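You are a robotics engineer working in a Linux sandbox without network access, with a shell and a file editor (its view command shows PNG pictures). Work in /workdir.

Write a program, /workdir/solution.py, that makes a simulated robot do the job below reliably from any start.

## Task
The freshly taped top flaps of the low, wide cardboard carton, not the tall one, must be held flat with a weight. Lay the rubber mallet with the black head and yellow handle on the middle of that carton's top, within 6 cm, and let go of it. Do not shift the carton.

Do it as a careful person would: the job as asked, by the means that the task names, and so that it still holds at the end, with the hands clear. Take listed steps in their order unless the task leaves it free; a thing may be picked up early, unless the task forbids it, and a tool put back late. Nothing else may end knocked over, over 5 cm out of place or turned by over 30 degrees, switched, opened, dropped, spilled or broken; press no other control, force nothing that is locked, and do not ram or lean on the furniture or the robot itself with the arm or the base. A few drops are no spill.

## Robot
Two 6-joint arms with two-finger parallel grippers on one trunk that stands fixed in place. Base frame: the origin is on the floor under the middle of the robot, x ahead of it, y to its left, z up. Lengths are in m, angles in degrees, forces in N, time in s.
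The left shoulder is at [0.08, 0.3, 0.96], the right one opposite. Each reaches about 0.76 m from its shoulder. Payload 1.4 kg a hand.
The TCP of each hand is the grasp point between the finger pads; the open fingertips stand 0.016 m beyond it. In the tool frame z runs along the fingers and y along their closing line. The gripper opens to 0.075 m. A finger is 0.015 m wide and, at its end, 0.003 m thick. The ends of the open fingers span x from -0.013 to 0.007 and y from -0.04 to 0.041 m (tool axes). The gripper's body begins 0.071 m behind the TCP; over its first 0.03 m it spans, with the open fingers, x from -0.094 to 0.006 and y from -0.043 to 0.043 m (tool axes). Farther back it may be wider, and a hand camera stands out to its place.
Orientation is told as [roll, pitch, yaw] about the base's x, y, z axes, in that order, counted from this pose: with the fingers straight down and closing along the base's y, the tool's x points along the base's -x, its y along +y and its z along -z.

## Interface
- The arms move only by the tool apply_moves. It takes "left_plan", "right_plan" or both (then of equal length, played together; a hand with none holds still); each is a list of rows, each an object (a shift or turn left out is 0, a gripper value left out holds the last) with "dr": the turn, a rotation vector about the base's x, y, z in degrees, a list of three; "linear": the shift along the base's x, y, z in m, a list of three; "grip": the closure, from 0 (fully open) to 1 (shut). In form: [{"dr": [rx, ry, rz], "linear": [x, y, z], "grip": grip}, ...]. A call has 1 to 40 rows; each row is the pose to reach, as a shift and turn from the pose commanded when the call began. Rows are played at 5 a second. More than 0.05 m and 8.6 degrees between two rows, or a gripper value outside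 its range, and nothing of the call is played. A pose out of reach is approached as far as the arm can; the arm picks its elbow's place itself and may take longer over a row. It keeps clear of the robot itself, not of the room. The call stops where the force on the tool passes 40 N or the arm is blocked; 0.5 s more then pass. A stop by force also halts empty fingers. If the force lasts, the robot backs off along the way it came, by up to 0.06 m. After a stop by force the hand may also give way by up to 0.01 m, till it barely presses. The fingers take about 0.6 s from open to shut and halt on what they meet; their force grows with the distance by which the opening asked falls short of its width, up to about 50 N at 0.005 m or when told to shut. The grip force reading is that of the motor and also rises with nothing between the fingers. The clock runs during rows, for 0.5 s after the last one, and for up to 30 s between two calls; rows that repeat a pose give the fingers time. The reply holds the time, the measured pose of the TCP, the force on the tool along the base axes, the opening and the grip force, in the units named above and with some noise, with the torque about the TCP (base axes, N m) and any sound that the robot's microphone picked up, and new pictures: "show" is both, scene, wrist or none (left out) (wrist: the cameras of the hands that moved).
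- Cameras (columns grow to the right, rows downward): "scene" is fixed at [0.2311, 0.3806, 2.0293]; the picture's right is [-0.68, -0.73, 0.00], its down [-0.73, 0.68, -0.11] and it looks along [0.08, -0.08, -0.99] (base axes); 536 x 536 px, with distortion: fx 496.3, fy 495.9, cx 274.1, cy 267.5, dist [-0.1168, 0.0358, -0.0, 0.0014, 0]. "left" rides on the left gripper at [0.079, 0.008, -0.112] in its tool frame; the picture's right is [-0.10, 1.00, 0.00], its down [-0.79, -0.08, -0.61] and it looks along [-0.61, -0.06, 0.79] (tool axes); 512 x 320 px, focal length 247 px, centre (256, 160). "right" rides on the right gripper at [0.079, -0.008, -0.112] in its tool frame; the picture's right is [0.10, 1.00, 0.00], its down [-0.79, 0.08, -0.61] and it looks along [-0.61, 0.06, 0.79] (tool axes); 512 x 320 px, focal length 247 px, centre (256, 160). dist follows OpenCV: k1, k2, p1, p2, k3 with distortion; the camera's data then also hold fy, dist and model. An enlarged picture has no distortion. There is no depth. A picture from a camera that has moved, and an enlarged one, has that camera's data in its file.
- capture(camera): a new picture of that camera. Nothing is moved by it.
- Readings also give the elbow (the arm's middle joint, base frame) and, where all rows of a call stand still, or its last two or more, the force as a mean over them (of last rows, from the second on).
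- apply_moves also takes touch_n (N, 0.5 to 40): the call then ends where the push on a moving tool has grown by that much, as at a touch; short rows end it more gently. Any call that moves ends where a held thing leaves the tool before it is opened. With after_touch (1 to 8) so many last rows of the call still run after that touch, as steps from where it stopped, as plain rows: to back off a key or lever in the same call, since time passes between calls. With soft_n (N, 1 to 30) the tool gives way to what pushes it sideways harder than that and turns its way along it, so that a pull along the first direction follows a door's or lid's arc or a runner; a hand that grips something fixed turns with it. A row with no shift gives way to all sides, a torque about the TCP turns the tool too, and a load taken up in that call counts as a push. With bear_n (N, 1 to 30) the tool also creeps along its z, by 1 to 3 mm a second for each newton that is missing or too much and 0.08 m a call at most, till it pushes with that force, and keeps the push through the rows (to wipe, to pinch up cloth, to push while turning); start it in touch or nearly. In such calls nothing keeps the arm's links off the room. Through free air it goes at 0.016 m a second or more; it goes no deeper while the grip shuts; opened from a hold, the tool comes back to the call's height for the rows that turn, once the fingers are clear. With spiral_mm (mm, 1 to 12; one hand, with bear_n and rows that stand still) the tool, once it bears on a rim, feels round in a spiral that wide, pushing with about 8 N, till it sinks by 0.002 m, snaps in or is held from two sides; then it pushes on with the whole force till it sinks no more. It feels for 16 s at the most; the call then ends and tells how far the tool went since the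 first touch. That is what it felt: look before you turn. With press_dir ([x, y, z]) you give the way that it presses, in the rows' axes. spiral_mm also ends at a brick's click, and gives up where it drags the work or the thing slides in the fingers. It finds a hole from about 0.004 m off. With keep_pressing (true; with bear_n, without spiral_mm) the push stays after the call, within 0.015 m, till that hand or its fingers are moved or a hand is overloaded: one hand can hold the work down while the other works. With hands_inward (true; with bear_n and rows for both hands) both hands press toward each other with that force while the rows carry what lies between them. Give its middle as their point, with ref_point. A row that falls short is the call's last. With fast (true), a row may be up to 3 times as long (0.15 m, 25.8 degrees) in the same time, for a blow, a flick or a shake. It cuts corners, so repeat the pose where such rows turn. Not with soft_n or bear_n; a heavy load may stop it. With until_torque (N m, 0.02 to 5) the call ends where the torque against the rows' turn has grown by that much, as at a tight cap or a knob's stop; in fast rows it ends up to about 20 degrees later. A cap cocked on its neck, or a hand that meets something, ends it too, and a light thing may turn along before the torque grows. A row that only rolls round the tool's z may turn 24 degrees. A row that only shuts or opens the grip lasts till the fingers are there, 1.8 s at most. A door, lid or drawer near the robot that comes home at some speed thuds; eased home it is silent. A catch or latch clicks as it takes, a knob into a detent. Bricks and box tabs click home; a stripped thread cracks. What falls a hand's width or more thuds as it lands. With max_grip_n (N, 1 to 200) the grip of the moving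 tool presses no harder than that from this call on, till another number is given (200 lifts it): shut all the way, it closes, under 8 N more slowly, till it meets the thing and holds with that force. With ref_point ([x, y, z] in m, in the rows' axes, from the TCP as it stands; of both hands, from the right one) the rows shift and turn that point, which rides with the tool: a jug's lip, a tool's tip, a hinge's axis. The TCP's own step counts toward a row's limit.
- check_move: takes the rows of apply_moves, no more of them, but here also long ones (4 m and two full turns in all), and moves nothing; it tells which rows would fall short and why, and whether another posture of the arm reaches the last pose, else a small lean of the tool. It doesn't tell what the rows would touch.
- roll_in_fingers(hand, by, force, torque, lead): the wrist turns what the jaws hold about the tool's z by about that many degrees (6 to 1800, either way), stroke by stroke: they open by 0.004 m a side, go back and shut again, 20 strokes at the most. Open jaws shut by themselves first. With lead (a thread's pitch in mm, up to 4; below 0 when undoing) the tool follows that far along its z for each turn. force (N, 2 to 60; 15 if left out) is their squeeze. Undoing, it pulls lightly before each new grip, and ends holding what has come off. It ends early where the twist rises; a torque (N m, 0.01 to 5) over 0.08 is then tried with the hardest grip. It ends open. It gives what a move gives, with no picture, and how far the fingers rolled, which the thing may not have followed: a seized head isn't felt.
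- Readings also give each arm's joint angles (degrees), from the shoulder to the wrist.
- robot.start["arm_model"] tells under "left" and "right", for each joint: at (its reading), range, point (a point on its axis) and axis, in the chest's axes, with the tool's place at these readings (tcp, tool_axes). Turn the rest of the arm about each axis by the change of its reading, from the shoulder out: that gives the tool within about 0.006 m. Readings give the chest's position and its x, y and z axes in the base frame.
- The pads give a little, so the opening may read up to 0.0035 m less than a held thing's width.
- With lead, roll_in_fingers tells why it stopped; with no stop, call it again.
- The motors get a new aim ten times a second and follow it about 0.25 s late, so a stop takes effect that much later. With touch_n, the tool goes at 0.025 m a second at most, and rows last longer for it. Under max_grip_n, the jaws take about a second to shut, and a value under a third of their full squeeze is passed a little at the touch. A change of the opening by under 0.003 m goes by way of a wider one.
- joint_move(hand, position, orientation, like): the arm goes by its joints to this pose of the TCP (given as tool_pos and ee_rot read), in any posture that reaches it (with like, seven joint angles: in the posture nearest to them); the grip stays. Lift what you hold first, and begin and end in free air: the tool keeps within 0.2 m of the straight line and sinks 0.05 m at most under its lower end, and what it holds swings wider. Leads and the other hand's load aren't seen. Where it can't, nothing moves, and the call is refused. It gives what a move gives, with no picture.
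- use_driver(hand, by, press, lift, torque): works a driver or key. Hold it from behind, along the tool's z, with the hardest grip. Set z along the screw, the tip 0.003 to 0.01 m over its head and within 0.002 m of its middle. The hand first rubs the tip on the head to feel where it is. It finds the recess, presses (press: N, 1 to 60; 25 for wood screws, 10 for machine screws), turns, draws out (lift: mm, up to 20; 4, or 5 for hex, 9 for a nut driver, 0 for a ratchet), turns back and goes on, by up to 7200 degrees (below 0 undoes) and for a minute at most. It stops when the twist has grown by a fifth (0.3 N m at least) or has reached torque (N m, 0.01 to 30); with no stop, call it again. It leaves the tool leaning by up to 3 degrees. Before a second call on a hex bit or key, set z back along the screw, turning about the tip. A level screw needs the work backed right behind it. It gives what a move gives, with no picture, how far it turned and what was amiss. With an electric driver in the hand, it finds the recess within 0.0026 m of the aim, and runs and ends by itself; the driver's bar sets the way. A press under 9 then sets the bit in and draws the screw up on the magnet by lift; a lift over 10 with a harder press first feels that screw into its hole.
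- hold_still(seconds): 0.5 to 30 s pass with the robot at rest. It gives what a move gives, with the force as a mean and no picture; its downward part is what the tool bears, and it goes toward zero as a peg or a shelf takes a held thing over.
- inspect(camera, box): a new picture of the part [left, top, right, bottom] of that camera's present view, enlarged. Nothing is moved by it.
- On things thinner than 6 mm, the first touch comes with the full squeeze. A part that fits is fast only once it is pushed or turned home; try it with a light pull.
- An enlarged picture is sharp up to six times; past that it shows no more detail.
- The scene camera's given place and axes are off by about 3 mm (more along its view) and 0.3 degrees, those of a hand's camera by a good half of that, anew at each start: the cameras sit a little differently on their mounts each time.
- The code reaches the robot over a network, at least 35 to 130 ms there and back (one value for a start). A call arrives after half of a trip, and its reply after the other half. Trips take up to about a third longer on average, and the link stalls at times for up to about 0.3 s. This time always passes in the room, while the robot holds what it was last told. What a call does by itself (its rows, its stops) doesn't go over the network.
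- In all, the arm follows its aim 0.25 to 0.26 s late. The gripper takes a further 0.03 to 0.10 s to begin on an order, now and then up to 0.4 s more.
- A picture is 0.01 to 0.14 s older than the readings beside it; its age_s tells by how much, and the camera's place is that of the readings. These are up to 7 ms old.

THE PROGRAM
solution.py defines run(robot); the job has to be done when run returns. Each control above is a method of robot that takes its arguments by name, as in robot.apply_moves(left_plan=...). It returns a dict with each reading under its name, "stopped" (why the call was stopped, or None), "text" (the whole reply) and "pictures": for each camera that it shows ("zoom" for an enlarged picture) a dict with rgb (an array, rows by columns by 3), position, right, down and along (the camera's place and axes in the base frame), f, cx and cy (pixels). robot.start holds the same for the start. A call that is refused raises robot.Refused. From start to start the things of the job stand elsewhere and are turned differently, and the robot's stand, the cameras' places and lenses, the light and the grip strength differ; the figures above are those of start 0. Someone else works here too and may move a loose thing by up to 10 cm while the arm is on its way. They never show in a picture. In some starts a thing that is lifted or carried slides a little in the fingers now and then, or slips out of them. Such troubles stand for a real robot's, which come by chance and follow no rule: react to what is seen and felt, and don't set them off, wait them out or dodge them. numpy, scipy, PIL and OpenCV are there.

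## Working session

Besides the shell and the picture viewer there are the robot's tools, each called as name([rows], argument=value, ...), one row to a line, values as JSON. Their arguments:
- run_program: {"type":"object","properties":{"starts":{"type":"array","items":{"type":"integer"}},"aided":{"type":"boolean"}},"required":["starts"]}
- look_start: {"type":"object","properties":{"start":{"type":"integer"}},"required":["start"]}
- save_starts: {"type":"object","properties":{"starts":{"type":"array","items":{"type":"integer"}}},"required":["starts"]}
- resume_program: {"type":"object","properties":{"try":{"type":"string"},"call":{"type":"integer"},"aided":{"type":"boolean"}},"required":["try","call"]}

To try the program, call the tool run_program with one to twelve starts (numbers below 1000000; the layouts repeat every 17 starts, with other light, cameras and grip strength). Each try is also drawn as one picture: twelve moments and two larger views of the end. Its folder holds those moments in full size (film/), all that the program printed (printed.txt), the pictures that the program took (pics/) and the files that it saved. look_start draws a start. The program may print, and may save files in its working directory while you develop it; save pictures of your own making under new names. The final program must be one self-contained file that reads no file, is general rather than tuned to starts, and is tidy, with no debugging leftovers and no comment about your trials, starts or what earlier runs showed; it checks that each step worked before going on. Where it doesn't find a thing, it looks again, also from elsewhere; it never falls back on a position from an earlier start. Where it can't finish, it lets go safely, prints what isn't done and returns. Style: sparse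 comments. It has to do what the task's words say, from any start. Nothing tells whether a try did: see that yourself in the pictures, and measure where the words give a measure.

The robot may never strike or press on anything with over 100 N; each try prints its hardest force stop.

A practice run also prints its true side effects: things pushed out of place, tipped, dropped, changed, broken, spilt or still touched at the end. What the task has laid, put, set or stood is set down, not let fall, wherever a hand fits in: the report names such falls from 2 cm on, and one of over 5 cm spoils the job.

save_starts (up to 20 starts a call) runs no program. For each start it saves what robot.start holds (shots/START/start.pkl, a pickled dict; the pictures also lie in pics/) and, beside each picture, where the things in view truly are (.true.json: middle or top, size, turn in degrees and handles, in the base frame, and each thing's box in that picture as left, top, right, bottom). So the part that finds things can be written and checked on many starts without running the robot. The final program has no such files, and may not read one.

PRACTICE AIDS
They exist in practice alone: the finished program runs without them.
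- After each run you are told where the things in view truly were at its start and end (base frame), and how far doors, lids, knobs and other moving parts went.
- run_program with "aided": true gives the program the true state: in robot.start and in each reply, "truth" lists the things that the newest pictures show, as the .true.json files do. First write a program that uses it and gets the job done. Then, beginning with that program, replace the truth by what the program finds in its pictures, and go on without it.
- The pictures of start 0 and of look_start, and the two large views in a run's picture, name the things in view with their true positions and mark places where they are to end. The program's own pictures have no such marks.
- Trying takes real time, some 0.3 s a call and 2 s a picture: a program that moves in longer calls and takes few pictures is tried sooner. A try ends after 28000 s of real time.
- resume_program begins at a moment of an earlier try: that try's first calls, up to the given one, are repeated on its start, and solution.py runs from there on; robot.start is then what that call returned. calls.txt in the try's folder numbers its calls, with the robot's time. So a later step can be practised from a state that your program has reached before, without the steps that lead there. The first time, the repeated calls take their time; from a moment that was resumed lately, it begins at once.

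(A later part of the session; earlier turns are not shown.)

```bash
cd /workdir && cat src/a_head.py src/b_vision.py
```

```text
"""Lay the rubber mallet on the middle of the low carton's top.

Poses are 4 x 4 matrices in the base frame. The mallet's frame lies on the surface that it
rests on, under its middle, with x toward the head. The carton's frame is its top's middle.
"""
from contextlib import suppress
from types import SimpleNamespace

import cv2
import numpy as np
from scipy import ndimage, optimize
from scipy.spatial.transform import Rotation

CARTON = np.array([0.38, 0.30, 0.137])
HEAD = np.array([0.131, 0.0, 0.029])
HEAD_RADIUS, HEAD_HALF = 0.029, 0.0505
SHAFT_RADIUS, SHAFT_THIN, GRIP_RADIUS = 0.0115, 0.0095, 0.016
SHAFT_FROM, SHAFT_TO, TAIL = -0.059, 0.102, -0.16
BALANCE, WEIGHT = 0.097, 6.5
SLOPE = 0.061
TABLE = 0.59
CLUTTER = 0.07
CELL = 0.005
UP = np.array([0.0, 0.0, 1.0])


# ---------------------------------------------------------------- geometry

def unit(v):
    return v / np.maximum(np.linalg.norm(v, axis=-1, keepdims=True), 1e-9)


def frame(place=(0.0, 0.0, 0.0), turn=(0.0, 0.0, 0.0)):
    place, turn = np.broadcast_arrays(np.asarray(place, float), np.asarray(turn, float))
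    pose = np.zeros(place.shape[:-1] + (4, 4))
    spin = Rotation.from_rotvec(turn.reshape(-1, 3).copy()).as_matrix()
    pose[..., :3, :3] = spin.reshape(place.shape[:-1] + (3, 3))
    pose[..., :3, 3], pose[..., 3, 3] = place, 1.0
    return pose


def carry(pose, points):
    return points @ np.swapaxes(pose[..., :3, :3], -1, -2) + pose[..., None, :3, 3]


def spot(pose, point):
    return pose[..., :3, :3] @ np.asarray(point, float) + pose[..., :3, 3]


def moved(pose, shift=(0.0, 0.0, 0.0), turn=(0.0, 0.0, 0.0), pivot=None):
    pivot = pose[..., :3, 3] if pivot is None else pivot
    return frame(pivot + np.asarray(shift), turn) @ frame(-pivot) @ pose


def difference(start, end):
    spin = end[..., :3, :3] @ np.swapaxes(start[..., :3, :3], -1, -2)
    return end[..., :3, 3] - start[..., :3, 3], Rotation.from_matrix(spin).as_rotvec()


def heading(pose):
    return np.arctan2(pose[..., 1, 0], pose[..., 0, 0])


def on_handle(s):
    s = np.asarray(s, float)
    return np.stack([s, 0 * s, HEAD[2] + SLOPE * (s - HEAD[0])], -1)


def on_end(sign):
    """The mallet's frame, from the surface, when its head stands on one of its faces."""
    return (frame([HEAD[0], 0, 0.0535], [0, -0.136, 0]) @ frame(turn=[sign * np.pi / 2, 0, 0])
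            @ frame(turn=[0, SLOPE, 0]) @ frame(-HEAD))


def lies_flat(mallet):
    return mallet[2, 2] > 0.7


def box_gap(pose, points, half):
    out = np.abs((points - pose[:3, 3]) @ pose[:3, :3]) - half
    x, y, z = out[..., 0], out[..., 1], out[..., 2]
    outside = np.sqrt(np.maximum(x, 0) ** 2 + np.maximum(y, 0) ** 2 + np.maximum(z, 0) ** 2)
    return outside + np.minimum(np.maximum(np.maximum(x, y), z), 0)


def grid(*axes):
    return np.stack(np.meshgrid(*axes, indexing="ij"), -1).reshape(-1, len(axes))


# ---------------------------------------------------------------- vision

class View:
    """A picture with its camera and its colour maps."""

    def __init__(self, picture, white=None):
        self.data = picture
        self.place = np.asarray(picture["position"], float)
        self.axes = np.array([picture["right"], picture["down"], picture["along"]], float)
        self.rgb = cv2.GaussianBlur(np.asarray(picture["rgb"], np.float32), (0, 0), 0.7)
        self.size = np.array(self.rgb.shape[1::-1])
        log = np.log(self.rgb + 8)
        if white is None:
            flat = log.reshape(-1, 3)[::7]
            light = flat.sum(1)
            flat = flat[light >= np.percentile(light, 40)]
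            tint = flat[:, 0] - flat[:, 2]
            white = np.median(flat[tint <= np.percentile(tint, 60)], 0)
        self.white = white
        r, g, b = np.moveaxis(log - white, -1, 0)
        self.yellow, self.red, self.olive = 2 * g - r - b, r - g, g - b
        self.light = (r + g + b) / 3

    def project(self, points):
        local = (points - self.place) @ self.axes.T
        depth = np.maximum(local[..., 2], 0.01)
        x, y = local[..., 0] / depth, local[..., 1] / depth
        if self.data.get("dist") is not None:
            k1, k2, p1, p2, k3 = self.data["dist"]
            r = np.minimum(x * x + y * y, 1.5)
            gain = 1 + r * (k1 + r * (k2 + r * k3))
            x, y = (x * gain + 2 * p1 * x * y + p2 * (r + 2 * x * x),
                    y * gain + 2 * p2 * x * y + p1 * (r + 2 * y * y))
        f = self.data["f"]
        return np.stack([self.data["cx"] - 0.5 + f * x,
                         self.data["cy"] - 0.5 + self.data.get("fy", f) * y], -1)

    def holds(self, pixels, border=1):
        return ((pixels >= border) & (pixels <= self.size - 1 - border)).all(-1)

    def read(self, image, pixels):
        flat = np.clip(pixels, -9, 9999).reshape(-1, pixels.shape[-2], 2).astype(np.float32)
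        values = cv2.remap(image.astype(np.float32), flat, None, cv2.INTER_LINEAR)
        return values.reshape(pixels.shape[:-1])

    def at(self, image, points):
        return self.read(image, self.project(points))

    def paint(self, parts, grow=0):
        """The mask of the convex hulls of these point sets."""
        mask = np.zeros(self.light.shape, np.uint8)
        for part in parts:
            pixels = np.clip(self.project(part), -3000, 3000).round().astype(np.int32)
            cv2.fillConvexPoly(mask, cv2.convexHull(pixels), 1)
        return cv2.dilate(mask, np.ones((2 * grow + 1,) * 2, np.uint8))


def ramp(values, low, high):
    return np.clip((values - low) / (high - low), 0, 1)


def level_grid(height, cell):
    x, y = np.meshgrid(np.arange(0.0, 1.2, cell), np.arange(-1.0, 1.0, cell))
    return np.stack([x, y, np.full_like(x, height)], -1)


def look_up(chart, points):
    column = np.clip(points[..., 0] / CELL + 0.5, 0, chart.shape[1] - 1).astype(int)
    row = np.clip((points[..., 1] + 1.0) / CELL + 0.5, 0, chart.shape[0] - 1).astype(int)
    return chart[row, column]


def match(view, images, template, height, cell, radius, angles, count):
    """The best level poses of a template (one weight map an image) at this height."""
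    ground = level_grid(height, cell)
    planes = [view.at(image, ground) for image in images]
    steps = np.arange(-round(radius / cell), round(radius / cell) + 1) * cell
    x, y = np.meshgrid(steps, steps)
    scores = []
    for a in angles:
        weights = template(x * np.cos(a) + y * np.sin(a), y * np.cos(a) - x * np.sin(a))
        scores.append(sum(cv2.filter2D(p, -1, w.astype(np.float32), borderType=cv2.BORDER_CONSTANT)
                          for p, w in zip(planes, weights)))
    best, which = np.max(scores, 0), np.argmax(scores, 0)
    found = []
    for _ in range(count):
        index = np.unravel_index(best.argmax(), best.shape)
        found.append((float(best[index]), frame(ground[index], UP * angles[which[index]])))
        best[np.linalg.norm(ground - ground[index], axis=-1) < radius / 3] = -9
    return found


def share(region):
    return region / max(region.sum(), 1)


def find_edges(view, image, pixels, normals, reach):
    """How far along each normal the image falls most steeply, and by how much."""
    steps = np.arange(-reach - 1.5, reach + 1.6, 0.5)
    profile = view.read(image, pixels[:, None] + steps[:, None] * normals[:, None])
    fall, steps = profile[:, :-4] - profile[:, 4:], steps[2:-2]
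    k = (fall * (1 - 0.4 * (steps / reach) ** 2))[:, 1:-1].argmax(1) + 1
    a, b, c = (fall[np.arange(len(k)), k + i] for i in (-1, 0, 1))
    fine = np.clip((a - c) / np.minimum(a - 2 * b + c, -1e-6) / 4, -0.25, 0.25)
    return steps[k] + fine, b


def outline(view, pose, part, count):
    """Points round a convex part's silhouette, with their pixels and outward normals."""
    pixels = view.project(carry(pose, part))
    a = cv2.convexHull(pixels.astype(np.float32), returnPoints=False)[:, 0]
    b = np.roll(a, -1)
    ends = np.cumsum(np.linalg.norm(pixels[b] - pixels[a], axis=1))
    marks = np.linspace(0, ends[-1], count, endpoint=False)
    k = np.searchsorted(ends, marks, "right")
    t = (ends[k] - marks) / np.diff(ends, prepend=0)[k]
    points = part[b[k]] + t[:, None] * (part[a[k]] - part[b[k]])
    normals = unit(pixels[b[k]] - pixels[a[k]])[:, ::-1] * [1, -1]
    return points, view.project(carry(pose, points)), normals


def fit_pose(view, pose, measure, prior, pivot, sigma, reaches):
    """Fit a model's edges to the picture; sigma is the prior's spread in shift and turn."""
    sigma = np.asarray(sigma, float)
    change = frame(-pivot) @ pose @ np.linalg.inv(prior) @ frame(pivot)
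    state = np.concatenate(difference(np.eye(4), change))

    def posed(v):
        return moved(prior, v[..., :3], v[..., 3:], pivot)

    miss, spread = np.zeros(0), sigma
    for reach in reaches:
        points, normals, offsets, weights = measure(posed(state), reach)
        if len(points) < 10:
            break
        goal = (view.project(carry(posed(state), points)) * normals).sum(-1) + offsets
        for _ in range(4):
            trials = state + np.vstack([np.zeros(6), 1e-4 * np.eye(6)])
            along = (view.project(carry(posed(trials), points)) * normals).sum(-1)
            miss, slope = goal - along[0], (along[1:] - along[0]).T / 1e-4
            trust = weights / (1 + (miss / max(reach / 3, 0.8)) ** 2) ** 2 / 4
            normal = slope.T @ (slope * trust[:, None]) + np.diag(sigma ** -2)
            state = state + np.linalg.solve(normal, slope.T @ (trust * miss) - state / sigma ** 2)
        spread = np.sqrt(np.diag(np.linalg.inv(normal)))
        miss = np.where(weights > 0.3, np.abs(miss), 9.0)
    return posed(state), miss, spread


def mallet_parts():
    ring = np.linspace(0, 2 * np.pi, 24, endpoint=False)
    c, s = np.cos(ring), np.sin(ring)

    def tube(*stations):
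        return np.vstack([on_handle(x) + np.stack([0 * c, wide * c, high * s], -1) for x, wide, high in stations])

    head = np.vstack([HEAD + np.stack([r * c, 0 * c + y * side, r * s], -1) for side in (1, -1)
                      for y, r in ((0.02, HEAD_RADIUS), (0.046, 0.0275), (HEAD_HALF, 0.025))])
    shaft = tube((SHAFT_FROM, SHAFT_RADIUS, SHAFT_THIN), (SHAFT_TO, SHAFT_RADIUS, SHAFT_THIN))
    grip = tube((-0.144, GRIP_RADIUS, GRIP_RADIUS), (-0.088, GRIP_RADIUS, GRIP_RADIUS), (SHAFT_FROM, 0.012, 0.012))
    return head, shaft, grip


def head_gap(points):
    d = points - HEAD
    out = np.hypot(d[..., 0], d[..., 2]) - HEAD_RADIUS, np.abs(d[..., 1]) - HEAD_HALF
    return np.hypot(*np.maximum(out, 0)) + np.minimum(np.maximum(*out), 0)


def handle_gap(points):
    s = np.clip(points[..., 0], TAIL + GRIP_RADIUS, SHAFT_TO)
    radius = np.interp(s, [-0.088, -0.03], [GRIP_RADIUS, SHAFT_RADIUS])
    return np.linalg.norm(points - on_handle(s), axis=-1) - radius


def behind(view, pose, points, gap):
    eye = spot(np.linalg.inv(pose), view.place)
    rays = unit(eye - points)[:, None] * np.arange(0.004, 0.2, 0.004)[:, None]
    return (gap(points[:, None] + rays) < -0.001).any(1)


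def mallet_edges(view, pose, reach, hidden):
    """Outline points of the mallet, their normals, and the edges that lie beside them."""
    found = []
    grey = view.rgb.mean(-1)
    images = -np.sqrt(grey + 4), 0.5 * (view.yellow + view.olive), -np.sqrt(grey + 4)
    others = handle_gap, head_gap, head_gap
    for part, image, other, firm in zip(mallet_parts(), images, others, (1.2, 0.3, 1.2)):
        points, pixels, normals = outline(view, pose, part, 90)
        keep = view.holds(pixels, reach + 3) & ~behind(view, pose, points, other)
        keep &= (points[:, 0] > -0.14) & ((other(points) > 0.002) | (other is head_gap))
        keep &= view.read(hidden, pixels) < 0.1
        if keep.any():
            offsets, fall = find_edges(view, image, pixels[keep], normals[keep], reach)
            found.append((points[keep], normals[keep], offsets, ramp(fall, 0.2 * firm, firm)))
    return [np.concatenate(x) for x in zip(*found)] or [np.zeros(0)] * 4


def mallet_likeness(view, poses, hidden):
    """For each pose: how yellow its shaft is against the sides, and how dark its head."""
    stations = on_handle(np.linspace(SHAFT_FROM + 0.006, SHAFT_TO - 0.006, 24))
    head = HEAD + grid([-0.014, 0.014], [-0.038, -0.02, 0.02, 0.038], [-0.012, 0.012])
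    stations = stations[~behind(view, poses[0], stations, lambda p: head_gap(p) - 0.004)]
    shaft = carry(poses, stations)
    side = unit(np.cross(poses[:, None, :3, 0], shaft - view.place))

    def mean(image, points, unseen):
        if not points.size:
            return np.full(len(poses), unseen)
        pixels = view.project(points)
        seen = view.holds(pixels) & (view.read(hidden, pixels) < 0.5)
        return ((view.read(image, pixels) * seen).sum(1) + 2 * unseen) / (seen.sum(1) + 2)

    yellow = ramp(view.yellow, 0.33, 0.55)
    inner = mean(yellow, np.concatenate([shaft + k * side for k in (-0.006, 0, 0.006)], 1), 0.65)
    outer = mean(yellow, np.concatenate([shaft + k * side for k in (-0.019, 0.019)], 1), 0.0)
    return inner - outer, mean(ramp(-view.light, 0.35, 0.8), carry(poses, head), 0.6)


def fit_mallet(view, guess, prior, pivot, sigma, reaches, hidden=None):
    hidden = np.zeros_like(view.light) if hidden is None else hidden
    pose, miss, _ = fit_pose(view, guess, lambda p, r: mallet_edges(view, p, r, hidden),
                             prior, pivot, sigma, reaches)
    shaft, head = mallet_likeness(view, pose[None], hidden)
    agree = float((miss < 1.5).sum() / max(len(miss), 40))
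    return SimpleNamespace(pose=pose, agree=agree, yellow=shaft[0], dark=head[0])


def mallet_template(s, t):
    t = np.abs(t)
    along = (s > SHAFT_FROM) & (s < SHAFT_TO)
    head = (np.abs(s - HEAD[0]) < 0.024) & (t < 0.045)
    grip = (s > -0.14) & (s < SHAFT_FROM) & (t < 0.012)
    beside = (s > TAIL) & (s < SHAFT_TO - 0.01) & (t > 0.022) & (t < 0.045)
    yellow = share(along & (t < 0.01)) - share(along & beside) - 0.5 * share(head | grip)
    return yellow, 0.3 * share(head) + 0.15 * share(grip) - 0.15 * share(beside)


def find_mallet(view, carton):
    """The mallet's pose on the table or on the carton, with its head lying or standing."""
    images = ramp(view.yellow, 0.35, 0.6), ramp(-view.light, 0.5, 0.9)
    reverse = moved(frame(), turn=UP * np.pi, pivot=on_handle((SHAFT_FROM + SHAFT_TO) / 2))
    fits = []
    for height in (carton[2, 3] - CARTON[2], carton[2, 3]):
        for score, place in match(view, images, mallet_template, height + HEAD[2], 0.006, 0.18,
                                  np.radians(np.arange(0, 360, 6)), 2):
            place = moved(place, -UP * HEAD[2])
            over = box_gap(carton, spot(place, [BALANCE, 0, 0]), [*CARTON[:2] / 2, 9]) < 0
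            if score > 0.4 and over == (height == carton[2, 3]):
                fits += [fit_mallet(view, guess, guess, guess[:3, 3], [0.05, 0.05, 0.005, 1e-3, 1e-3, 0.2],
                                    (7, 5, 3, 2, 2)) for guess in (place, place @ on_end(1), place @ reverse @ on_end(1))]
    fits = [fit for fit in fits if fit.yellow > 0.5 and fit.dark > 0.55 and fit.agree > 0.42]
    return max(fits, key=lambda fit: fit.agree).pose if fits else None


def hand_mask(view, tool, opening):
    parts = [grid([-0.094, 0.006], [-0.05, 0.05], [-0.071])]
    for balls in np.split(finger_balls(opening, 2), 2):
        corners = balls[:, None, :3] + balls[:, None, 3:] * grid([-1, 1], [-1, 1], [0])
        parts.append(corners.reshape(-1, 3))
    return view.paint([carry(tool, part) for part in parts], 4)


def track_mallet(view, prior, tool, opening, span):
    """The mallet's pose as a hand's camera sees it, sought within span of where it is expected."""
    hidden = hand_mask(view, tool, opening)
    steps = np.linspace(-span, span, 9)
    offsets = grid(steps, steps, steps[2:7:2] * 0.7, [0.0], [0.0], [-0.08, 0.0, 0.08])
    offsets = offsets[np.argsort(np.abs(offsets).sum(1))]
    shifts, pivot = carry(frame(turn=UP * heading(prior)), offsets[:, :3]), tool[:3, 3]
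    trials = moved(prior, shifts, offsets[:, 3:], pivot)
    shaft, head = mallet_likeness(view, trials, hidden)
    rim, _, normals = outline(view, prior, mallet_parts()[0], 40)
    inner, outer = (view.project(carry(trials, rim) + k * normals @ view.axes[:2]) for k in (-0.005, 0.005))
    contrast = ramp(view.read(view.light, outer) - view.read(view.light, inner), 0.1, 0.6)
    contrast = (contrast * view.holds(inner) * view.holds(outer) * (view.read(hidden, inner) < 0.5)).mean(1)
    scores = shaft + head + 1.5 * contrast - 4 * np.linalg.norm(shifts, axis=1) - abs(offsets[:, 5])
    fit = fit_mallet(view, trials[scores.argmax()], prior, pivot, [span / 2] * 3 + [0.07] * 3,
                     (16, 10, 6, 4, 3, 2), hidden)
    LOG("sight", prior, fit, tool)
    return fit.pose if fit.yellow > 0.45 and fit.dark > 0.45 and fit.agree > 0.35 else None


def carton_corners(grow=0.0):
    half = CARTON[:2] / 2 + grow
    return grid([-half[0], half[0]], [-half[1], half[1]], [-CARTON[2], 0.0])


def carton_edges(view, pose, reach):
    points, pixels, normals = outline(view, pose, carton_corners(), 200)
    offsets, fall = find_edges(view, np.minimum(view.red, 0.3), pixels, normals, reach)
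    edge = pixels + offsets[:, None] * normals
    keep = view.holds(edge, 4) & (view.read(view.red, edge + 4 * normals) < 0.12)
    keep &= view.read(view.light, edge + 4 * normals) > -1.3
    return points, normals, offsets, keep * ramp(fall, 0.03, 0.1)


def fit_carton(view, guess, lift):
    pose, miss, spread = fit_pose(view, guess, lambda p, r: carton_edges(view, p, r), guess,
                                  guess[:3, 3], [0.05, 0.05, lift, 1e-3, 1e-3, 0.2], (22, 14, 8, 4, 2))
    top = carry(pose, grid(np.linspace(-0.17, 0.17, 14), np.linspace(-0.13, 0.13, 10), [0.0]))
    filled = (view.at(view.red, top) > 0.04).mean()
    agree = (miss < 1.2).mean()
    sure = agree > 0.4 and filled > 0.5 and spread[:2].max() < 0.004
    return SimpleNamespace(pose=pose, sure=sure, agree=agree)


def carton_template(s, t):
    s, t = np.abs(s), np.abs(t)
    top = (s < CARTON[0] / 2) & (t < CARTON[1] / 2)
    rim = (s < CARTON[0] / 2 + 0.03) & (t < CARTON[1] / 2 + 0.03) & ~top
    tape = top & (s < 0.02)
    return share(top & (s > 0.03)) - 0.5 * share(rim) - 0.3 * share(tape),


def find_carton(view, height, lift=0.05):
    """The pose of the carton whose top has the low one's size at about this height."""
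    card = (view.red > 0.09) & (view.yellow < 0.35) & (view.olive > 0.22) & (view.light > -1.2)
    if card.sum() < 500:
        return None
    top = np.percentile(view.light[card], 70)
    tone = np.median(view.red[card & (view.light > top - 0.15)])
    image = ramp(view.red, 0.6 * tone, 0.85 * tone) * ramp(view.light, top - 0.4, top - 0.2) * card
    fits = [fit_carton(view, pose, lift) for score, pose in match(
        view, [image], carton_template, height, 0.008, 0.29, np.radians(np.arange(0, 180, 3)), 3)
        if score > 0.3]
    fits = [f for f in fits if f.sure and abs(f.pose[2, 3] - height) < 0.06]
    return max(fits, key=lambda f: f.agree).pose if fits else None


def survey_table(view, height, hidden):
    """The table's pose, and a chart of the distance to the other things that lie on it."""
    yellow = cv2.GaussianBlur(view.yellow, (0, 0), 1.5)
    bare = (yellow > 0.025) & (view.red < 0.06) & (view.light > -0.8) & (hidden == 0)
    if bare.sum() < 1000:
        return None
    tone = np.median(view.light[bare])
    evidence = 2 * ramp(yellow, 0.0, 0.035) * (view.red < 0.06) * (view.light > tone - 0.45) - 1
    evidence = evidence * (hidden == 0)

    def square(s, t):
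        return share(np.maximum(np.abs(s), np.abs(t)) < TABLE / 2),

    (score, pose), = match(view, [evidence], square, height, 0.01, 0.43, np.radians(np.arange(0, 90, 1.5)), 1)
    if score < 0.1:
        return None
    ground = level_grid(height + CLUTTER / 2, CELL)
    other = (view.at(view.light, ground) < tone - 0.65) | (view.at(view.olive, ground) < -0.15)
    rays = ground - view.place
    beneath = ground + rays * (height - ground[..., 2:]) / rays[..., 2:]
    other &= (box_gap(pose, beneath, [TABLE / 2, TABLE / 2, 1]) < -0.012) & (view.at(hidden, ground) < 0.1)
    other = ndimage.binary_opening(ndimage.binary_closing(other), np.ones((3, 3)))
    apart = ndimage.distance_transform_edt(~other) * CELL if other.any() else np.ones(other.shape)
    return SimpleNamespace(pose=pose, apart=apart)
```

```bash
cd /workdir && cat src/c_robot.py src/d_plan.py
```

```text
# ---------------------------------------------------------------- the robot's shape

# Joints: azimuth, upper arm's rise, elbow's bend, wrist's pitch, swing and roll.
LOW = np.radians([-100, -20, 15, -60, -78, -114])
HIGH = np.radians([100, 150, 150, 99, 78, 114])
EASE = np.radians([15, 10, 15, 10, 25, 12])
STOPS = np.radians([[-140, -26, 6, -72, -86, -117], [140, 175, 159, 101, 86, 117]])
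GIVE = np.radians([0.6, 0.58, 0.45, 3.6, 3.3, 4.0])  # for each N m
STICK = np.radians([0.2, 0.6, 0.5, 0.5, 0.5, 0.3])


class Arm:
    """The kinematics of one arm."""

    def __init__(self, start, side):
        model, chest = start["arm_model"][side], np.array(start["chest position"])
        points, axes = np.array(model["point"]) + chest, np.array(model["axis"])
        self.side, self.outward = side, np.sign(points[0, 1])
        self.base = np.append(points[0, :2], points[1, 2])
        self.offset, self.upper, self.lower = (
            np.linalg.norm(v) for v in (points[1] - self.base, points[3] - points[1], points[4] - points[3]))
        self.wrist = abs((points[5] - points[4]) @ np.cross(axes[4], axes[5]))
        hub = points[5] - axes[5] * ((points[5] - points[4]) @ axes[5])
        self.tcp = np.array(model["tool_axes"]) @ (np.array(model["tcp"]) + chest - hub)

    def joints(self, pose, least_bend=0.1):
        hub = spot(pose, -self.tcp) - self.base
        azimuth = np.arctan2(hub[..., 1], hub[..., 0])
        plane = np.swapaxes(frame(turn=azimuth[..., None] * UP)[..., :3, :3], -1, -2) @ pose[..., :3, :3]
        x, z = plane[..., 0], plane[..., 2]
        swing, slope = np.arcsin(np.clip(z[..., 1], -1, 1)), np.arctan2(z[..., 2], z[..., 0])
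        out = np.hypot(hub[..., 0], hub[..., 1]) - self.offset - self.wrist * np.cos(slope)
        high = hub[..., 2] - self.wrist * np.sin(slope)
        a, b = self.upper, self.lower
        bend = np.arccos(np.clip((out ** 2 + high ** 2 - a * a - b * b) / (2 * a * b), -1, np.cos(least_bend)))
        rise = np.arctan2(high, out) + np.arctan2(b * np.sin(bend), a + b * np.cos(bend))
        level = np.stack([np.sin(slope), 0 * slope, -np.cos(slope)], -1)
        roll = np.arctan2((x * np.cross(z, level)).sum(-1), (x * level).sum(-1))
        return np.stack([azimuth, rise, bend, rise - bend - slope, swing, roll], -1)

    def forward(self, joints):
        """The tool's pose, and balls (centre, radius) that fill the arm's links."""
        azimuth, rise, bend, pitch, swing, roll = np.moveaxis(joints, -1, 0)[..., None]
        out = np.concatenate([np.cos(azimuth), np.sin(azimuth), 0 * azimuth], -1)

        def along(angle):
            return out * np.cos(angle) + UP * np.sin(angle)

        slope = rise - bend - pitch
        shoulder = self.base + self.offset * out
        elbow = shoulder + self.upper * along(rise)
        wrist = elbow + self.lower * along(rise - bend)
        hub = wrist + self.wrist * along(slope)
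        z = along(slope) * np.cos(swing) + np.cross(UP, out) * np.sin(swing)
        level = along(slope - np.pi / 2)
        x = level * np.cos(roll) + np.cross(z, level) * np.sin(roll)
        pose = frame(hub)
        pose[..., :3, :3] = np.stack([x, np.cross(z, x), z], -1)
        pose[..., :3, 3] = spot(pose, self.tcp)
        chain = [shoulder + t * (elbow - shoulder) for t in (0.35, 0.55, 0.8)]
        chain += [elbow + t * (wrist - elbow) for t in (0, 0.25, 0.5, 0.75, 1)]
        chain += [hub, hub - 0.06 * level]
        return pose, np.concatenate([np.stack(chain, -2), np.full(hub.shape[:-1] + (10, 1), 0.042)], -1)

    def raised(self, pose, height):
        """Joint angles this far above a pose, lifted by the shoulder alone, which costs no reach."""
        joints = self.joints(pose)
        joints[..., 1] += height / np.linalg.norm(pose[..., :2, 3] - self.base[:2], axis=-1)
        return joints

    def sag(self, joints, weight):
        """How far the joints give under a weight at the fingers."""
        heights = self.forward(joints[..., None, :] + 1e-3 * np.eye(7, 6))[0][..., 2, 3]
        return GIVE * weight * (heights[..., :6] - heights[..., 6:]) / 1e-3


def strain(joints):
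    """Nothing in the middle of the joints' ranges, one at a limit, infinite beyond it."""
    near = np.maximum(1 - np.minimum(joints - LOW, HIGH - joints) / EASE, 0)
    return np.where((near > 1).any(-1), np.inf, (near ** 2).sum(-1))


def finger_balls(opening, across=3):
    stations = [(0.0145, -0.007, 0.0015), (0.001, -0.018, 0.0045), (-0.019, -0.037, 0.0085),
                (-0.036, -0.06, 0.0125), (-0.058, -0.089, 0.017)]
    return np.array([(x, side * (opening / 2 + r), z, r) for side in (1, -1) for z, edge, r in stations
                     for x in np.linspace(edge + r, 0.007 - r, across)])


def palm_balls():
    body = [(x, y, -0.088, 0.018) for x in (-0.078, -0.044, -0.01) for y in (-0.028, 0.028)]
    return np.array(body + [(-0.044, 0, -0.125, 0.032), (0.02, 0, -0.122, 0.008),
                            (0.052, 0, -0.122, 0.008), (0.088, 0, -0.122, 0.018)])


def hand_balls(opening):
    return np.vstack([finger_balls(opening, 2), palm_balls()])


def mallet_balls():
    head = [(*(HEAD + [0, y, 0]), HEAD_RADIUS) for y in (-0.03, 0, 0.03)]
    return np.array(head + [(*on_handle(s), 0.014) for s in np.linspace(TAIL + 0.012, 0.08, 8)])


def placed(pose, balls):
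    centres = carry(pose, balls[..., :3])
    return np.concatenate([centres, np.broadcast_to(balls[..., 3:], centres.shape[:-1] + (1,))], -1)


# ---------------------------------------------------------------- planning

STANDOFF, LIFT, NARROW, FALLS_SHORT, DETOUR = 0.08, 0.055, 0.031, 0.006, 2.5


class Room:
    """What stands round the robot."""

    def __init__(self, carton, table, mallet, parked):
        self.carton, self.table, self.mallet, self.parked = carton, table, mallet, parked
        self.floor = carton[2, 3] - CARTON[2]

    def on_carton(self, mallet):
        return mallet[..., 2, 3] > self.floor + CARTON[2] / 2

    def carton_gap(self, points):
        return box_gap(moved(self.carton, -UP * CARTON[2]), points, CARTON * [0.5, 0.5, 1])

    def clutter_gap(self, points):
        return np.hypot(look_up(self.table.apart, points), np.maximum(points[..., 2] - self.floor - CLUTTER, 0))

    def robot_gap(self, points, arm):
        gap = np.minimum(box_gap(frame([0.055, 0, 0.865]), points, [0.125, 0.42, 0.03]),
                         np.hypot(points[..., 0], points[..., 1]) - 0.06)
        for other, joints in self.parked.items():
            if other is not arm:
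                plane = frame(other.base, UP * joints[0]) @ frame([0.1, 0, 0.15])
                gap = np.minimum(gap, box_gap(plane, points, [0.25, 0.08, 0.2]))
        return gap

    def void(self, points):
        """How far these points lie beside both the table and the carton."""
        return np.minimum(box_gap(self.table.pose, points, [TABLE / 2, TABLE / 2, 9]),
                          box_gap(self.carton, points, [*CARTON[:2] / 2, 9]))


def make_grasp(lean, tilt, flip):
    """A grasp of the shaft in the mallet's frame: leant round the shaft and tilted along it."""
    axis, side = unit(np.array([1.0, 0.0, SLOPE])), np.array([0.0, 1.0, 0.0])
    inward = side * np.sin(lean) - np.cross(axis, side) * np.cos(lean)
    z, y = inward * np.cos(tilt) + axis * np.sin(tilt), flip * np.cross(inward, axis)
    pose = frame()
    pose[:3, :3] = np.stack([np.cross(y, z), y, z], 1)
    opening = np.interp(abs(lean), [0.1, 0.45, 0.8], [0.066, 0.048, 0.04])
    past = (carry(pose, finger_balls(opening)[:, :3]) @ inward).max() + 0.0015

    def depth(width, centre):
        tips = placed(pose, finger_balls(width))
        sink = (tips[:, 2] - tips[:, 3]).min() - pose[2, 3]
        return min(past + (centre[2] + sink - 0.001) / -inward[2], 0.024)

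    for step in np.arange(0.008, 0.045, 0.002):
        centre = on_handle(BALANCE - step)
        first, last = depth(opening, centre), depth(NARROW, centre)
        pose[:3, 3] = centre + inward * (last - past)
        fingers = placed(pose, np.vstack([finger_balls(opening, 6), finger_balls(NARROW, 6)]))
        palm = placed(pose, palm_balls())
        play = (head_gap(fingers[:, :3]) - fingers[:, 3]).min()
        room = (np.min([palm[:, 2], head_gap(palm[:, :3]), handle_gap(palm[:, :3])], 0) - palm[:, 3]).min()
        if play > 0.007 and room > 0.011 and first > 0.004:
            cost = (step / 0.014) ** 2 + 2 * lean ** 2 + 0.5 * ramp(-room, -0.03, -0.011)
            return SimpleNamespace(pose=pose, opening=opening, lean=lean, cost=cost, inward=inward,
                                   early=frame(inward * (first - last)) @ pose)
    return None


def all_grasps():
    found = [make_grasp(sign * lean, tilt, flip) for flip in (1, -1) for sign in (1, -1)
             for lean in np.radians([0, 12, 24, 34, 44, 54]) if lean or sign > 0
             for tilt in np.radians([-40, -28, -18, -9, 0, 9, 18, 28, 40])]
    return [grasp for grasp in found if grasp]


def lookout(tool):
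    """Where the hand waits, back from this pose and above all that lies there."""
    rise = np.maximum(CLUTTER + STANDOFF * tool[..., 2, 2], 0)
    return frame(rise[..., None] * UP) @ tool @ frame(-UP * STANDOFF)


def hover(room, arm, tool):
    return np.where(room.on_carton(tool)[..., None], arm.raised(tool, LIFT + 0.01), arm.joints(moved(tool, UP * LIFT)))


def visit_cost(room, arm, grasp, mallets):
    """How awkward it is to take up or lay down the mallet at each of these poses."""
    tool = mallets @ grasp.pose
    joints = np.stack([arm.joints(tool), arm.joints(lookout(tool)), hover(room, arm, tool)])
    cost = strain(joints).max(0) + 9 * ramp(np.ptp(joints, axis=0).max(-1), 0.9, 1.1)
    able = np.isfinite(cost)
    if able.any():
        tool, links = arm.forward(joints[:2, able])
        hand = placed(tool, hand_balls(grasp.opening))
        balls = np.concatenate([hand, links], -2)
        may_touch = 0.04 * (np.arange(balls.shape[-2]) < len(finger_balls(0, 2)))
        gap = np.min([room.carton_gap(balls[..., :3]) + room.on_carton(mallets[able])[:, None] * may_touch,
                      balls[..., 2] - room.floor + 0.02 + may_touch, room.clutter_gap(balls[..., :3])], 0)
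        gap = (gap - balls[..., 3]).min((0, 2))
        gap = np.minimum(gap, (room.robot_gap(hand[..., :3], arm) - hand[..., 3]).min((0, 2)) - 0.01)
        cost[able] += np.where(gap > 0.006, 3 * ramp(-gap, -0.035, -0.006) ** 2, np.inf)
    return cost


def edge_margin(surface, half, mallets, feet):
    return -box_gap(surface, carry(mallets, np.array(feet)), [*half, 9]).max(-1)


def carton_spots(room, arm, grasp):
    """Poses for laying the mallet on the carton, and their costs.

    Both its middle and its point of balance should be near the carton's middle. Where the
    reach is short, the head comes down a little rolled, on one rim.
    """
    middle = room.carton[:3, 3]
    turns, along, nearer = grid(np.radians(np.arange(0, 360, 4)), [0, 0.015, 0.03], [0, 0.012, 0.024, 0.034]).T
    toward = unit((arm.base - middle) * [1, 1, 0])
    spots = frame(middle + nearer[:, None] * toward, turns[:, None] * UP) @ frame(along[:, None] * [-1, 0, 0])
    centre, balance = (np.linalg.norm(spot(spots, [s, 0, 0]) + FALLS_SHORT * toward - middle, axis=-1)
                       for s in (0, BALANCE))
    costs = (np.maximum(centre - 0.025, 0) / 0.009) ** 2 + 2 * ramp(balance, 0.055, 0.095)
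    rim = np.array([HEAD[0], -0.046 * np.sign(grasp.lean), 0])
    found = []
    for roll in [r for r in np.radians([0, 10, 20]) if r == 0 or 0.7 < abs(grasp.lean) + r < 1.13]:
        edge = edge_margin(room.carton, CARTON[:2] / 2, spots, [HEAD, rim if roll else HEAD])
        rolled = moved(frame(), turn=unit(rim - [TAIL, 0, 0]) * roll * np.sign(grasp.lean), pivot=rim)
        keep = (edge > 0.022) & (centre < 0.046)
        found.append((spots[keep] @ rolled, (costs + 2 * ramp(-edge, -0.045, -0.022) + 8 * roll)[keep]))
    spots, costs = (np.concatenate(x) for x in zip(*found))
    return spots, costs + visit_cost(room, arm, grasp, spots)


def table_spots(room):
    steps = np.arange(-0.24, 0.241, 0.03)
    places = carry(room.table.pose, grid(steps, steps, [room.floor - room.table.pose[2, 3]]))
    spots = frame(places[:, None], np.radians(np.arange(0, 360, 12))[:, None] * UP).reshape(-1, 4, 4)
    balls = placed(spots, mallet_balls())
    gap = (np.minimum(room.carton_gap(balls[..., :3]), room.clutter_gap(balls[..., :3])) - balls[..., 3]).min(1)
    edge = edge_margin(room.table.pose, [TABLE / 2] * 2, spots,
                       [[HEAD[0], 0.02, 0], [HEAD[0], -0.02, 0], [-0.09, 0, 0]])
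    keep = (gap > 0.025) & (edge > 0.035)
    return spots[keep], ramp(-gap[keep], -0.05, -0.025) + ramp(-edge[keep], -0.07, -0.035)


def distrust(arm, grasp, failed):
    """The cost of being like the grasps that have failed."""
    angles = [np.linalg.norm(difference(grasp.pose, plan.grasp.pose)[1]) for plan in failed if plan.arm is arm]
    return 0.7 * sum(np.exp(-(angle / 0.3) ** 2) for angle in angles) ** 2


def choose(room, arms, grasps, failed):
    """The next transfer: to the carton, or first to a spot from which a better grasp is had."""
    pairs = [(arm, grasp) for arm in arms for grasp in grasps]
    own = np.array([grasp.cost + distrust(arm, grasp, failed) for arm, grasp in pairs])
    twin = room.mallet if lies_flat(room.mallet) else room.mallet @ np.linalg.inv(on_end(1)) @ on_end(-1)
    mallets = np.array([room.mallet, twin])
    takes = np.array([visit_cost(room, *pair, mallets) for pair in pairs])
    take = takes.min(1)
    finals = [carton_spots(room, *pair) for pair in pairs]
    lay = np.array([costs.min() for _, costs in finals])
    best = (own + take + lay).argmin()
    cost, goal = (own + take + lay)[best], finals[best][0][finals[best][1].argmin()]
    if cost > (own + take).min() + (own + lay).min() + DETOUR:
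        spots, cramped = table_spots(room)

        def via(costs):
            order = np.argsort(costs)[:50]
            return order, np.array([costs[k] + visit_cost(room, *pairs[k], spots) for k in order])

        (order, first), (_, second) = via(own + take), via(own + lay)
        total = first + second.min(0) + cramped + DETOUR
        if total.min(initial=np.inf) < cost:
            k, j = np.unravel_index(total.argmin(), total.shape)
            best, cost, goal = order[k], total[k, j], spots[j]
    if not np.isfinite(cost):
        return None
    LOG("plan", *pairs[best], goal, cost)
    return SimpleNamespace(arm=pairs[best][0], grasp=pairs[best][1], mallet=mallets[takes[best].argmin()], goal=goal)


def route(room, arm, start, end, opening, load=None):
    """Joint angles along a way that keeps clear. The load is the mallet's pose in the tool's frame."""
    own, margin, droop = hand_balls(opening), 0.055, 0.0
    if load is not None:
        own, margin, droop = np.vstack([own, placed(load, mallet_balls())]), 0.045, 0.02

    def gaps(tool, links):
        balls = np.concatenate([placed(tool, own), links], -2)
        points = balls[..., :3] - UP * droop
        gap = np.min([points[..., 2] - room.floor, room.carton_gap(points), room.clutter_gap(points)], 0)
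        gap[..., :len(own)] = np.minimum(gap[..., :len(own)], room.robot_gap(points[..., :len(own), :], arm))
        if load is None and room.mallet is not None:
            local = carry(np.linalg.inv(room.mallet), points)
            gap = np.min([gap, head_gap(local), handle_gap(local)], 0)
        return gap - balls[..., 3]

    def trouble(joints):
        tool, links = arm.forward(joints)
        cost = 6 * (np.maximum(margin - gaps(tool, links), 0) ** 2).sum(-1)
        cost += 5e-4 * strain(np.clip(joints, LOW + 1e-4, HIGH - 1e-4))
        if load is not None:
            mallet = tool @ load
            weight = spot(mallet, on_handle(BALANCE))
            cost += 0.01 * (1 - mallet[..., 2, 2]) + 0.004 * (weight[..., 2] - room.floor)
            cost += 0.3 * np.maximum(room.void(weight) + 0.15, 0) ** 2
        return cost

    knots = np.linspace(0, 1, 14)
    blend = np.array([np.interp(np.linspace(0, 1, 53), knots, row) for row in np.eye(len(knots))]).T

    def total(flat):
        corners = np.vstack([start, flat.reshape(-1, 6), end])
        strides = np.diff(corners, axis=0)
        pull = strides * np.array([0.5, 0.5, 0.35, 0.25, 0.2, 0.15]) ** 2
        costs = trouble(blend[1::2] @ corners + 2e-3 * np.vstack([np.zeros(6), np.eye(6), -np.eye(6)])[:, None])
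        slope = blend[1::2, 1:-1].T @ (costs[1:7] - costs[7:]).T / 4e-3 - 4 * np.diff(pull, axis=0)
        return 50 * (2 * (pull * strides).sum() + costs[0].sum()), 50 * slope.ravel()

    t = knots[1:-1, None]
    bounds = list(zip(np.tile(LOW + 0.02, len(t)), np.tile(HIGH - 0.02, len(t))))
    least = min(0.015 - droop / 2, gaps(*arm.forward(np.array([start, end]))).min() - 0.004)
    found = []
    for arch in (0.15, 0.7):
        guess = start + t * (end - start) + np.sin(np.pi * t) ** 0.5 * arch * np.array([0, 1, 0.3, 0.5, 0, 0])
        result = optimize.minimize(total, np.clip(guess, LOW + 0.02, HIGH - 0.02).ravel(), jac=True,
                                   method="L-BFGS-B", bounds=bounds, options={"maxiter": 70})
        way = blend @ np.vstack([start, result.x.reshape(-1, 6), end])
        if gaps(*arm.forward(way)).min() > least:
            found.append((result.fun, way))
    return min(found, key=lambda pair: pair[0])[1] if found else None
```

```bash
cd /workdir && cat src/e_move.py; cat dev/debug.py; cat dev/build.sh; cat dev/rep.py; cat dev/err.py; cat dev/lg.sh
```

```text
# ---------------------------------------------------------------- moving

class Setback(Exception):
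    """A step did not work."""


class Link:
    """The robot's controls and its latest readings."""

    def __init__(self, robot):
        self.robot, self.state = robot, dict(robot.start)
        self.whites = {name: View(picture).white for name, picture in robot.start["pictures"].items()}

    def call(self, control, **arguments):
        try:
            reply = getattr(self.robot, control)(**arguments)
        except self.robot.Refused as refusal:
            raise Setback(f"{control} was refused: {refusal}") from refusal
        self.state.update(reply)
        return reply

    def view(self, camera):
        return View(self.call("capture", camera=camera)["pictures"][camera], self.whites[camera])


class Limb(Arm):
    """The moves of one arm. Its soft joints trail their aim, so the aim leads by their sag and friction."""

    def __init__(self, link, side):
        super().__init__(link.state, side)
        self.link, self.load = link, 0.0
        self.aim, self.wound = self.angles, np.zeros(6)

    def reading(self, name):
        return self.link.state[f"{self.side}_{name}"]

    @property
    def pose(self):
        pose = frame(self.reading("tool_pos"))
        turn = Rotation.from_euler("xyz", self.reading("ee_rot"), degrees=True)
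        pose[:3, :3] = turn.as_matrix() @ np.diag([-1.0, 1.0, -1.0])
        return pose

    @property
    def angles(self):
        return self.joints(self.pose)

    @property
    def gap(self):
        return self.reading("finger_gap")

    @property
    def upward(self):
        return self.reading("contact_force")[2]

    @property
    def holds(self):
        return 0.015 < self.gap < 0.028 and self.reading("gripper_force") > 10

    def off(self, pose):
        shift, turn = difference(self.pose, pose)
        return max(np.linalg.norm(shift), 0.15 * np.linalg.norm(turn))

    def apply(self, rows, **options):
        reply = self.link.call("apply_moves", **{self.side + "_plan": rows}, **options)
        if reply["stopped"] or np.abs(self.aim - self.angles).max() > 0.25:
            self.aim = self.angles + self.sag(self.angles, np.clip(-self.upward, -WEIGHT, WEIGHT))
        if reply["stopped"]:
            raise Setback(reply["stopped"])

    def grip(self, opening, force=200, rows=2):
        self.apply([{"grip": float(np.clip(1 - opening / 0.075, 0, 1))}] * rows, max_grip_n=force)

    def command(self, aims, speed):
        """Lead the aim through these joint angles."""
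        aims = np.vstack([self.aim, np.clip(aims, *STOPS)])
        poses = self.forward(aims)[0]
        shifts, turns = np.linalg.norm(difference(poses[:-1], poses[1:]), axis=-1)
        lengths = np.max([shifts, 0.27 * turns, 0.1 * np.abs(np.diff(aims, axis=0)).max(1)], 0)
        ends = np.append(0, np.cumsum(lengths + 1e-6))
        count = int(1.25 * ends[-1] / (0.2 * speed)) + 1
        t = np.arange(1, count + 1) / count
        marks = ends[-1] * (t - 0.25 * np.sin(2 * np.pi * t) / (2 * np.pi))
        rows = np.stack([np.interp(marks, ends, column) for column in aims.T], 1)
        origin = poses[0]
        for batch in np.array_split(rows, count // 41 + 1):
            poses, self.aim = self.forward(batch)[0], batch[-1]
            self.apply([{"linear": shift.tolist(), "dr": np.degrees(turn).tolist()}
                        for shift, turn in zip(*difference(origin, poses))])
            origin = poses[-1]

    def play(self, way, speed, load=None):
        """Pass through these joint angles. Given a new load, the lead starts afresh; else it is kept."""
        way = np.vstack([self.angles, way])
        sags = self.sag(way, self.load if load is None else load)
        wound = [self.wound]
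        for step, band in zip(np.diff(way, axis=0), STICK + 0.35 * np.abs(sags[1:])):
            wound.append(np.clip(wound[-1] + 2 * step, -band, band))
        aims = way + sags + wound
        if load is None:
            aims += self.aim - aims[0]
        else:
            self.load = load
        self.wound = wound[-1]
        self.command(aims, speed)

    def go(self, pose, speed, load=None):
        shift, turn = difference(self.pose, pose)
        t = np.linspace(0.2, 1, 5)[:, None]
        self.play(self.joints(moved(self.pose, t * shift, t * turn), LOW[2]), speed, load)

    def settle(self, pose, within, tries=3):
        for _ in range(tries):
            if self.off(pose) > within:
                self.go(pose, 0.05)

    def creep(self, pose):
        """Go on along the fingers to this pose, or till something bears the hand up."""
        for _ in range(7):
            left = (pose[:3, 3] - self.pose[:3, 3]) @ pose[:3, 2]
            if left < 0.0005 or self.upward > 7:
                return
            self.go(pose @ frame(UP * min(0.01 - left, 0.001)), 0.03)

    def bear_down(self, pose, force):
        """Sink through this pose till the hand presses with about this force."""
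        for extra in range(8):
            height = self.pose[2, 3]
            joints = self.raised(pose, height - pose[2, 3])
            self.load, self.wound = -force - extra / 2, np.zeros(6)
            self.command([joints + self.sag(joints, self.load)], 0.035)
            if height - self.pose[2, 3] < 0.004 and self.upward > -2.5:
                return
        raise Setback("nothing bore the mallet up")



import pickle as _pk, time as _time, traceback as _tb
np.set_printoptions(precision=3, suppress=True, linewidth=220)
_log = []
_f = open('log.txt', 'w', buffering=1)
_print = print
def print(*a):
    _print(*a, file=_f)
    if str(a[0]).startswith(('Setback', 'Not', 'PLAN', 'Done')): _print(*a)
def gname(g):
    ax = unit(np.array([1.0, 0.0, SLOPE]))
    return "lean %d tilt %d %s s %.3f" % (round(np.degrees(g.lean)), round(np.degrees(np.arcsin(g.pose[:3, 2] @ ax))), "cam-head" if g.pose[0, 0] > 0 else "cam-tail", g.pose[0, 3])
def LOG(kind, *a):
    if kind == "sight":
        prior, fit, tool = a[:3]
        d = np.linalg.inv(prior) @ fit.pose
        sh = (spot(fit.pose, on_handle(0.08)) - spot(prior, on_handle(0.08))) @ prior[:3, :3]
        print("   SIGHT", "ag %.2f y %.2f d %.2f" % (fit.agree, fit.yellow, fit.dark), "shift", (sh * 1000).round(), "turn", np.degrees(difference(np.eye(4), d)[1]).round(1))
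        _log.append(dict(prior=prior, fit=fit.pose, tool=tool, view=_last["pic"], gap=_last.get(_last["side"] + "gap", 0.075), side=_last["side"], truth=_last.get("truth"), extra=a[3:]))
        _pk.dump(_log, open("sights.pkl", "wb"))
    elif kind == "room":
        r = a[0]
        print("ROOM carton", r.carton[:3, 3], round(np.degrees(heading(r.carton))), "mallet", r.mallet[:3, 3], round(np.degrees(heading(r.mallet))), "flat" if lies_flat(r.mallet) else "ON END")
    elif kind == "plan":
        arm, g, goal, cost = a
        print("PLAN", arm.side, gname(g), "cost %.1f" % cost, "roll %d" % np.degrees(np.arccos(min(goal[2, 2], 1))), goal[:3, 3], round(np.degrees(heading(goal))))
    else:
        print("  ", kind, *a)
_last = {}
def _pose(r, h):
    pose = frame(r[h + "_tool_pos"])
    pose[:3, :3] = Rotation.from_euler("xyz", r[h + "_ee_rot"], degrees=True).as_matrix() @ np.diag([-1.0, 1.0, -1.0])
    return pose
class _Spy:
    def __init__(s, robot):
        s.robot, s.start, s.Refused, s.n, s.t = robot, robot.start, robot.Refused, 0, None
        s.arms = {h: Arm(robot.start, h) for h in ("left", "right")}
        s.cmd = {h: _pose(robot.start, h) for h in s.arms}
    def __getattr__(s, name):
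        def f(**k):
            r = getattr(s.robot, name)(**k); s.n += 1
            if name == "apply_moves":
                h = "left" if "left_plan" in k else "right"; p = k[h + "_plan"]; _last[h + "gap"] = r[h + "_finger_gap"]
                odd = [l for l in r["text"].split("\n") if "reach" in l or "sound" in l or "short" in l]
                was = moved(s.cmd[h], p[-1].get("linear", [0.0] * 3), np.radians(p[-1].get("dr", [0.0] * 3)))
                s.cmd[h] = _pose(r, h) if r["stopped"] or "out of reach" in r["text"] else was
                lag = "lag %s q %s" % ((difference(_pose(r, h), was)[0] * 1000).round().astype(int), np.degrees(s.arms[h].joints(was) - s.arms[h].joints(_pose(r, h))).round(1))
                print("%3d t%.0f %s n%d" % (s.n, r["time"], h[0], len(p)), (np.array(p[-1].get("linear", [0] * 3)) * 1000).round().astype(int), np.round(p[-1].get("dr", [0] * 3)).astype(int), "->", (np.array(r[h + "_tool_pos"]) * 1000).round().astype(int), np.round(r[h + "_ee_rot"]).astype(int), "F", np.round(r[h + "_contact_force"]).astype(int), "gap", r[h + "_finger_gap"], "G", r[h + "_gripper_force"], lag, r["stopped"] or "", *odd)
            elif name == "capture":
                c = k["camera"]; _last.update(pic=r["pictures"][c], side=c, truth=r.get("truth"))
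                print("%3d capture" % s.n, c)
            else:
                print("%3d" % s.n, name, k)
            for t in r.get("truth") or []:
                if "mallet" in t["name"] or t["name"] == "carton":
                    line = "       T %s %s yaw %s tilt %s z %s" % (t["name"][:3], t["centre"], t["yaw"], t["tilt"], t["foot_top_z"])
                    if _last.get(t["name"]) != line: print(line)
                    _last[t["name"]] = line
            return r
        return f
_run = run
def run(robot):
    _run(_Spy(robot))
cd /workdir
if [ "$1" = final ]; then cat src/*.py | grep -v 'LOG(' > solution.py; else cat src/*.py dev/debug.py > solution.py; fi
python3 -m py_compile solution.py && wc -l solution.py
import re,sys,glob,numpy as np
for d in sorted(sum([glob.glob(f'runs/{a}*') for a in sys.argv[1:]],[])):
    L=open(d+'/log.txt').read().split('\n')
    cars=[np.array(eval(re.search(r'\[.*?\]',l).group())) for l in L if 'T car' in l]
    F=[np.abs([int(x) for x in re.search(r'F \[(.*?)\]',l).group(1).split()]) for l in L if ' F [' in l]
    sg=np.array([[float(x) for x in re.search(r'ag (\S+) y (\S+) d (\S+)',l).groups()] for l in L if 'SIGHT' in l])
    gaps=[float(re.search(r'gap (\S+)',l).group(1)) for l in L if ' gap ' in l]
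    held=[g for g in gaps if .012<g<.028]
    snd=[l for l in L if 'sound' in l]
    # mallet state just before each opening from a hold
    rel=[];last=None;pg=1
    for l in L:
        if 'T rub' in l: last=l
        m=re.search(r' gap (\S+)',l)
        if m:
            g=float(m.group(1))
            if .012<pg<.028 and g>.03 and last: rel.append('z%.3f t%s'%(eval(re.search(r'\[.*?\]',last).group())[2],re.search(r'tilt (\S+)',last).group(1)))
            pg=g
    print(d[5:],'car',(np.ptp(cars,axis=0)*1000).round() if cars else '', 'Fmax',np.linalg.norm(F,axis=1).max().round(),'sight min',sg.min(0) if len(sg) else '','held',(min(held),max(held)) if held else '','rel',rel,'stops',sum('stopped' in l for l in L),'OOR',sum('out of reach' in l for l in L),'snd',len(snd))
import re,glob,sys,numpy as np
np.set_printoptions(precision=1,suppress=True)
A=[]
for f in sorted(sum([glob.glob(f'runs/{a}*/log.txt') for a in sys.argv[1:]],[])):
    L=open(f).read().split('\n'); plan=None
    for l in L:
        if l.startswith('PLAN'): plan=l
        if l.startswith('Setback'): plan=None
        if l.startswith('ROOM') and plan:
            v=[np.array(x.split(),float) for x in re.findall(r'\[(.*?)\]',l)]; g=np.array(re.search(r'\[(.*?)\]',plan).group(1).split(),float)
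            if g[2]<.87: continue
            sh=np.array([.08,.3 if 'left' in plan else -.3]); r=g[:2]-sh; d=np.linalg.norm(r); r/=d; t=np.array([-r[1],r[0]])
            e=(v[1]-g)[:2]*1000; yaw=float(plan.split()[-1]); dy=(float(re.search(r'\] (\S+) (flat|ON)',l).group(1))-yaw+180)%360-180
            lean=float(plan.split()[3]); a=np.radians(yaw)
            A.append([e@r,e@t*np.sign(sh[1]),e@[np.cos(a),np.sin(a)],np.linalg.norm(e),dy,np.linalg.norm((g-v[0])[:2])*1000,np.linalg.norm((v[1]-v[0])[:2])*1000,d*1000,lean,float(re.search(r'roll (\S+)',plan).group(1))])
A=np.array(A); print('radial tang along |e| dyaw planned final dist lean roll'); print(A[np.argsort(A[:,7])].round().astype(int)); print(A.mean(0),A.std(0))
# usage: lg.sh run from to
sed -n "${2:-1},${3:-\$}p" /workdir/runs/$1/log.txt | sed -e 's/  */ /g' -e 's/\[ /[/g' -e 's/ \]/]/g' -e 's/; the commanded pose is now the measured one//' -e 's/hand out of reach, approached as far as the arm can/OOR/' -e 's/ G [0-9.]*//' | cut -c1-${4:-210}
```

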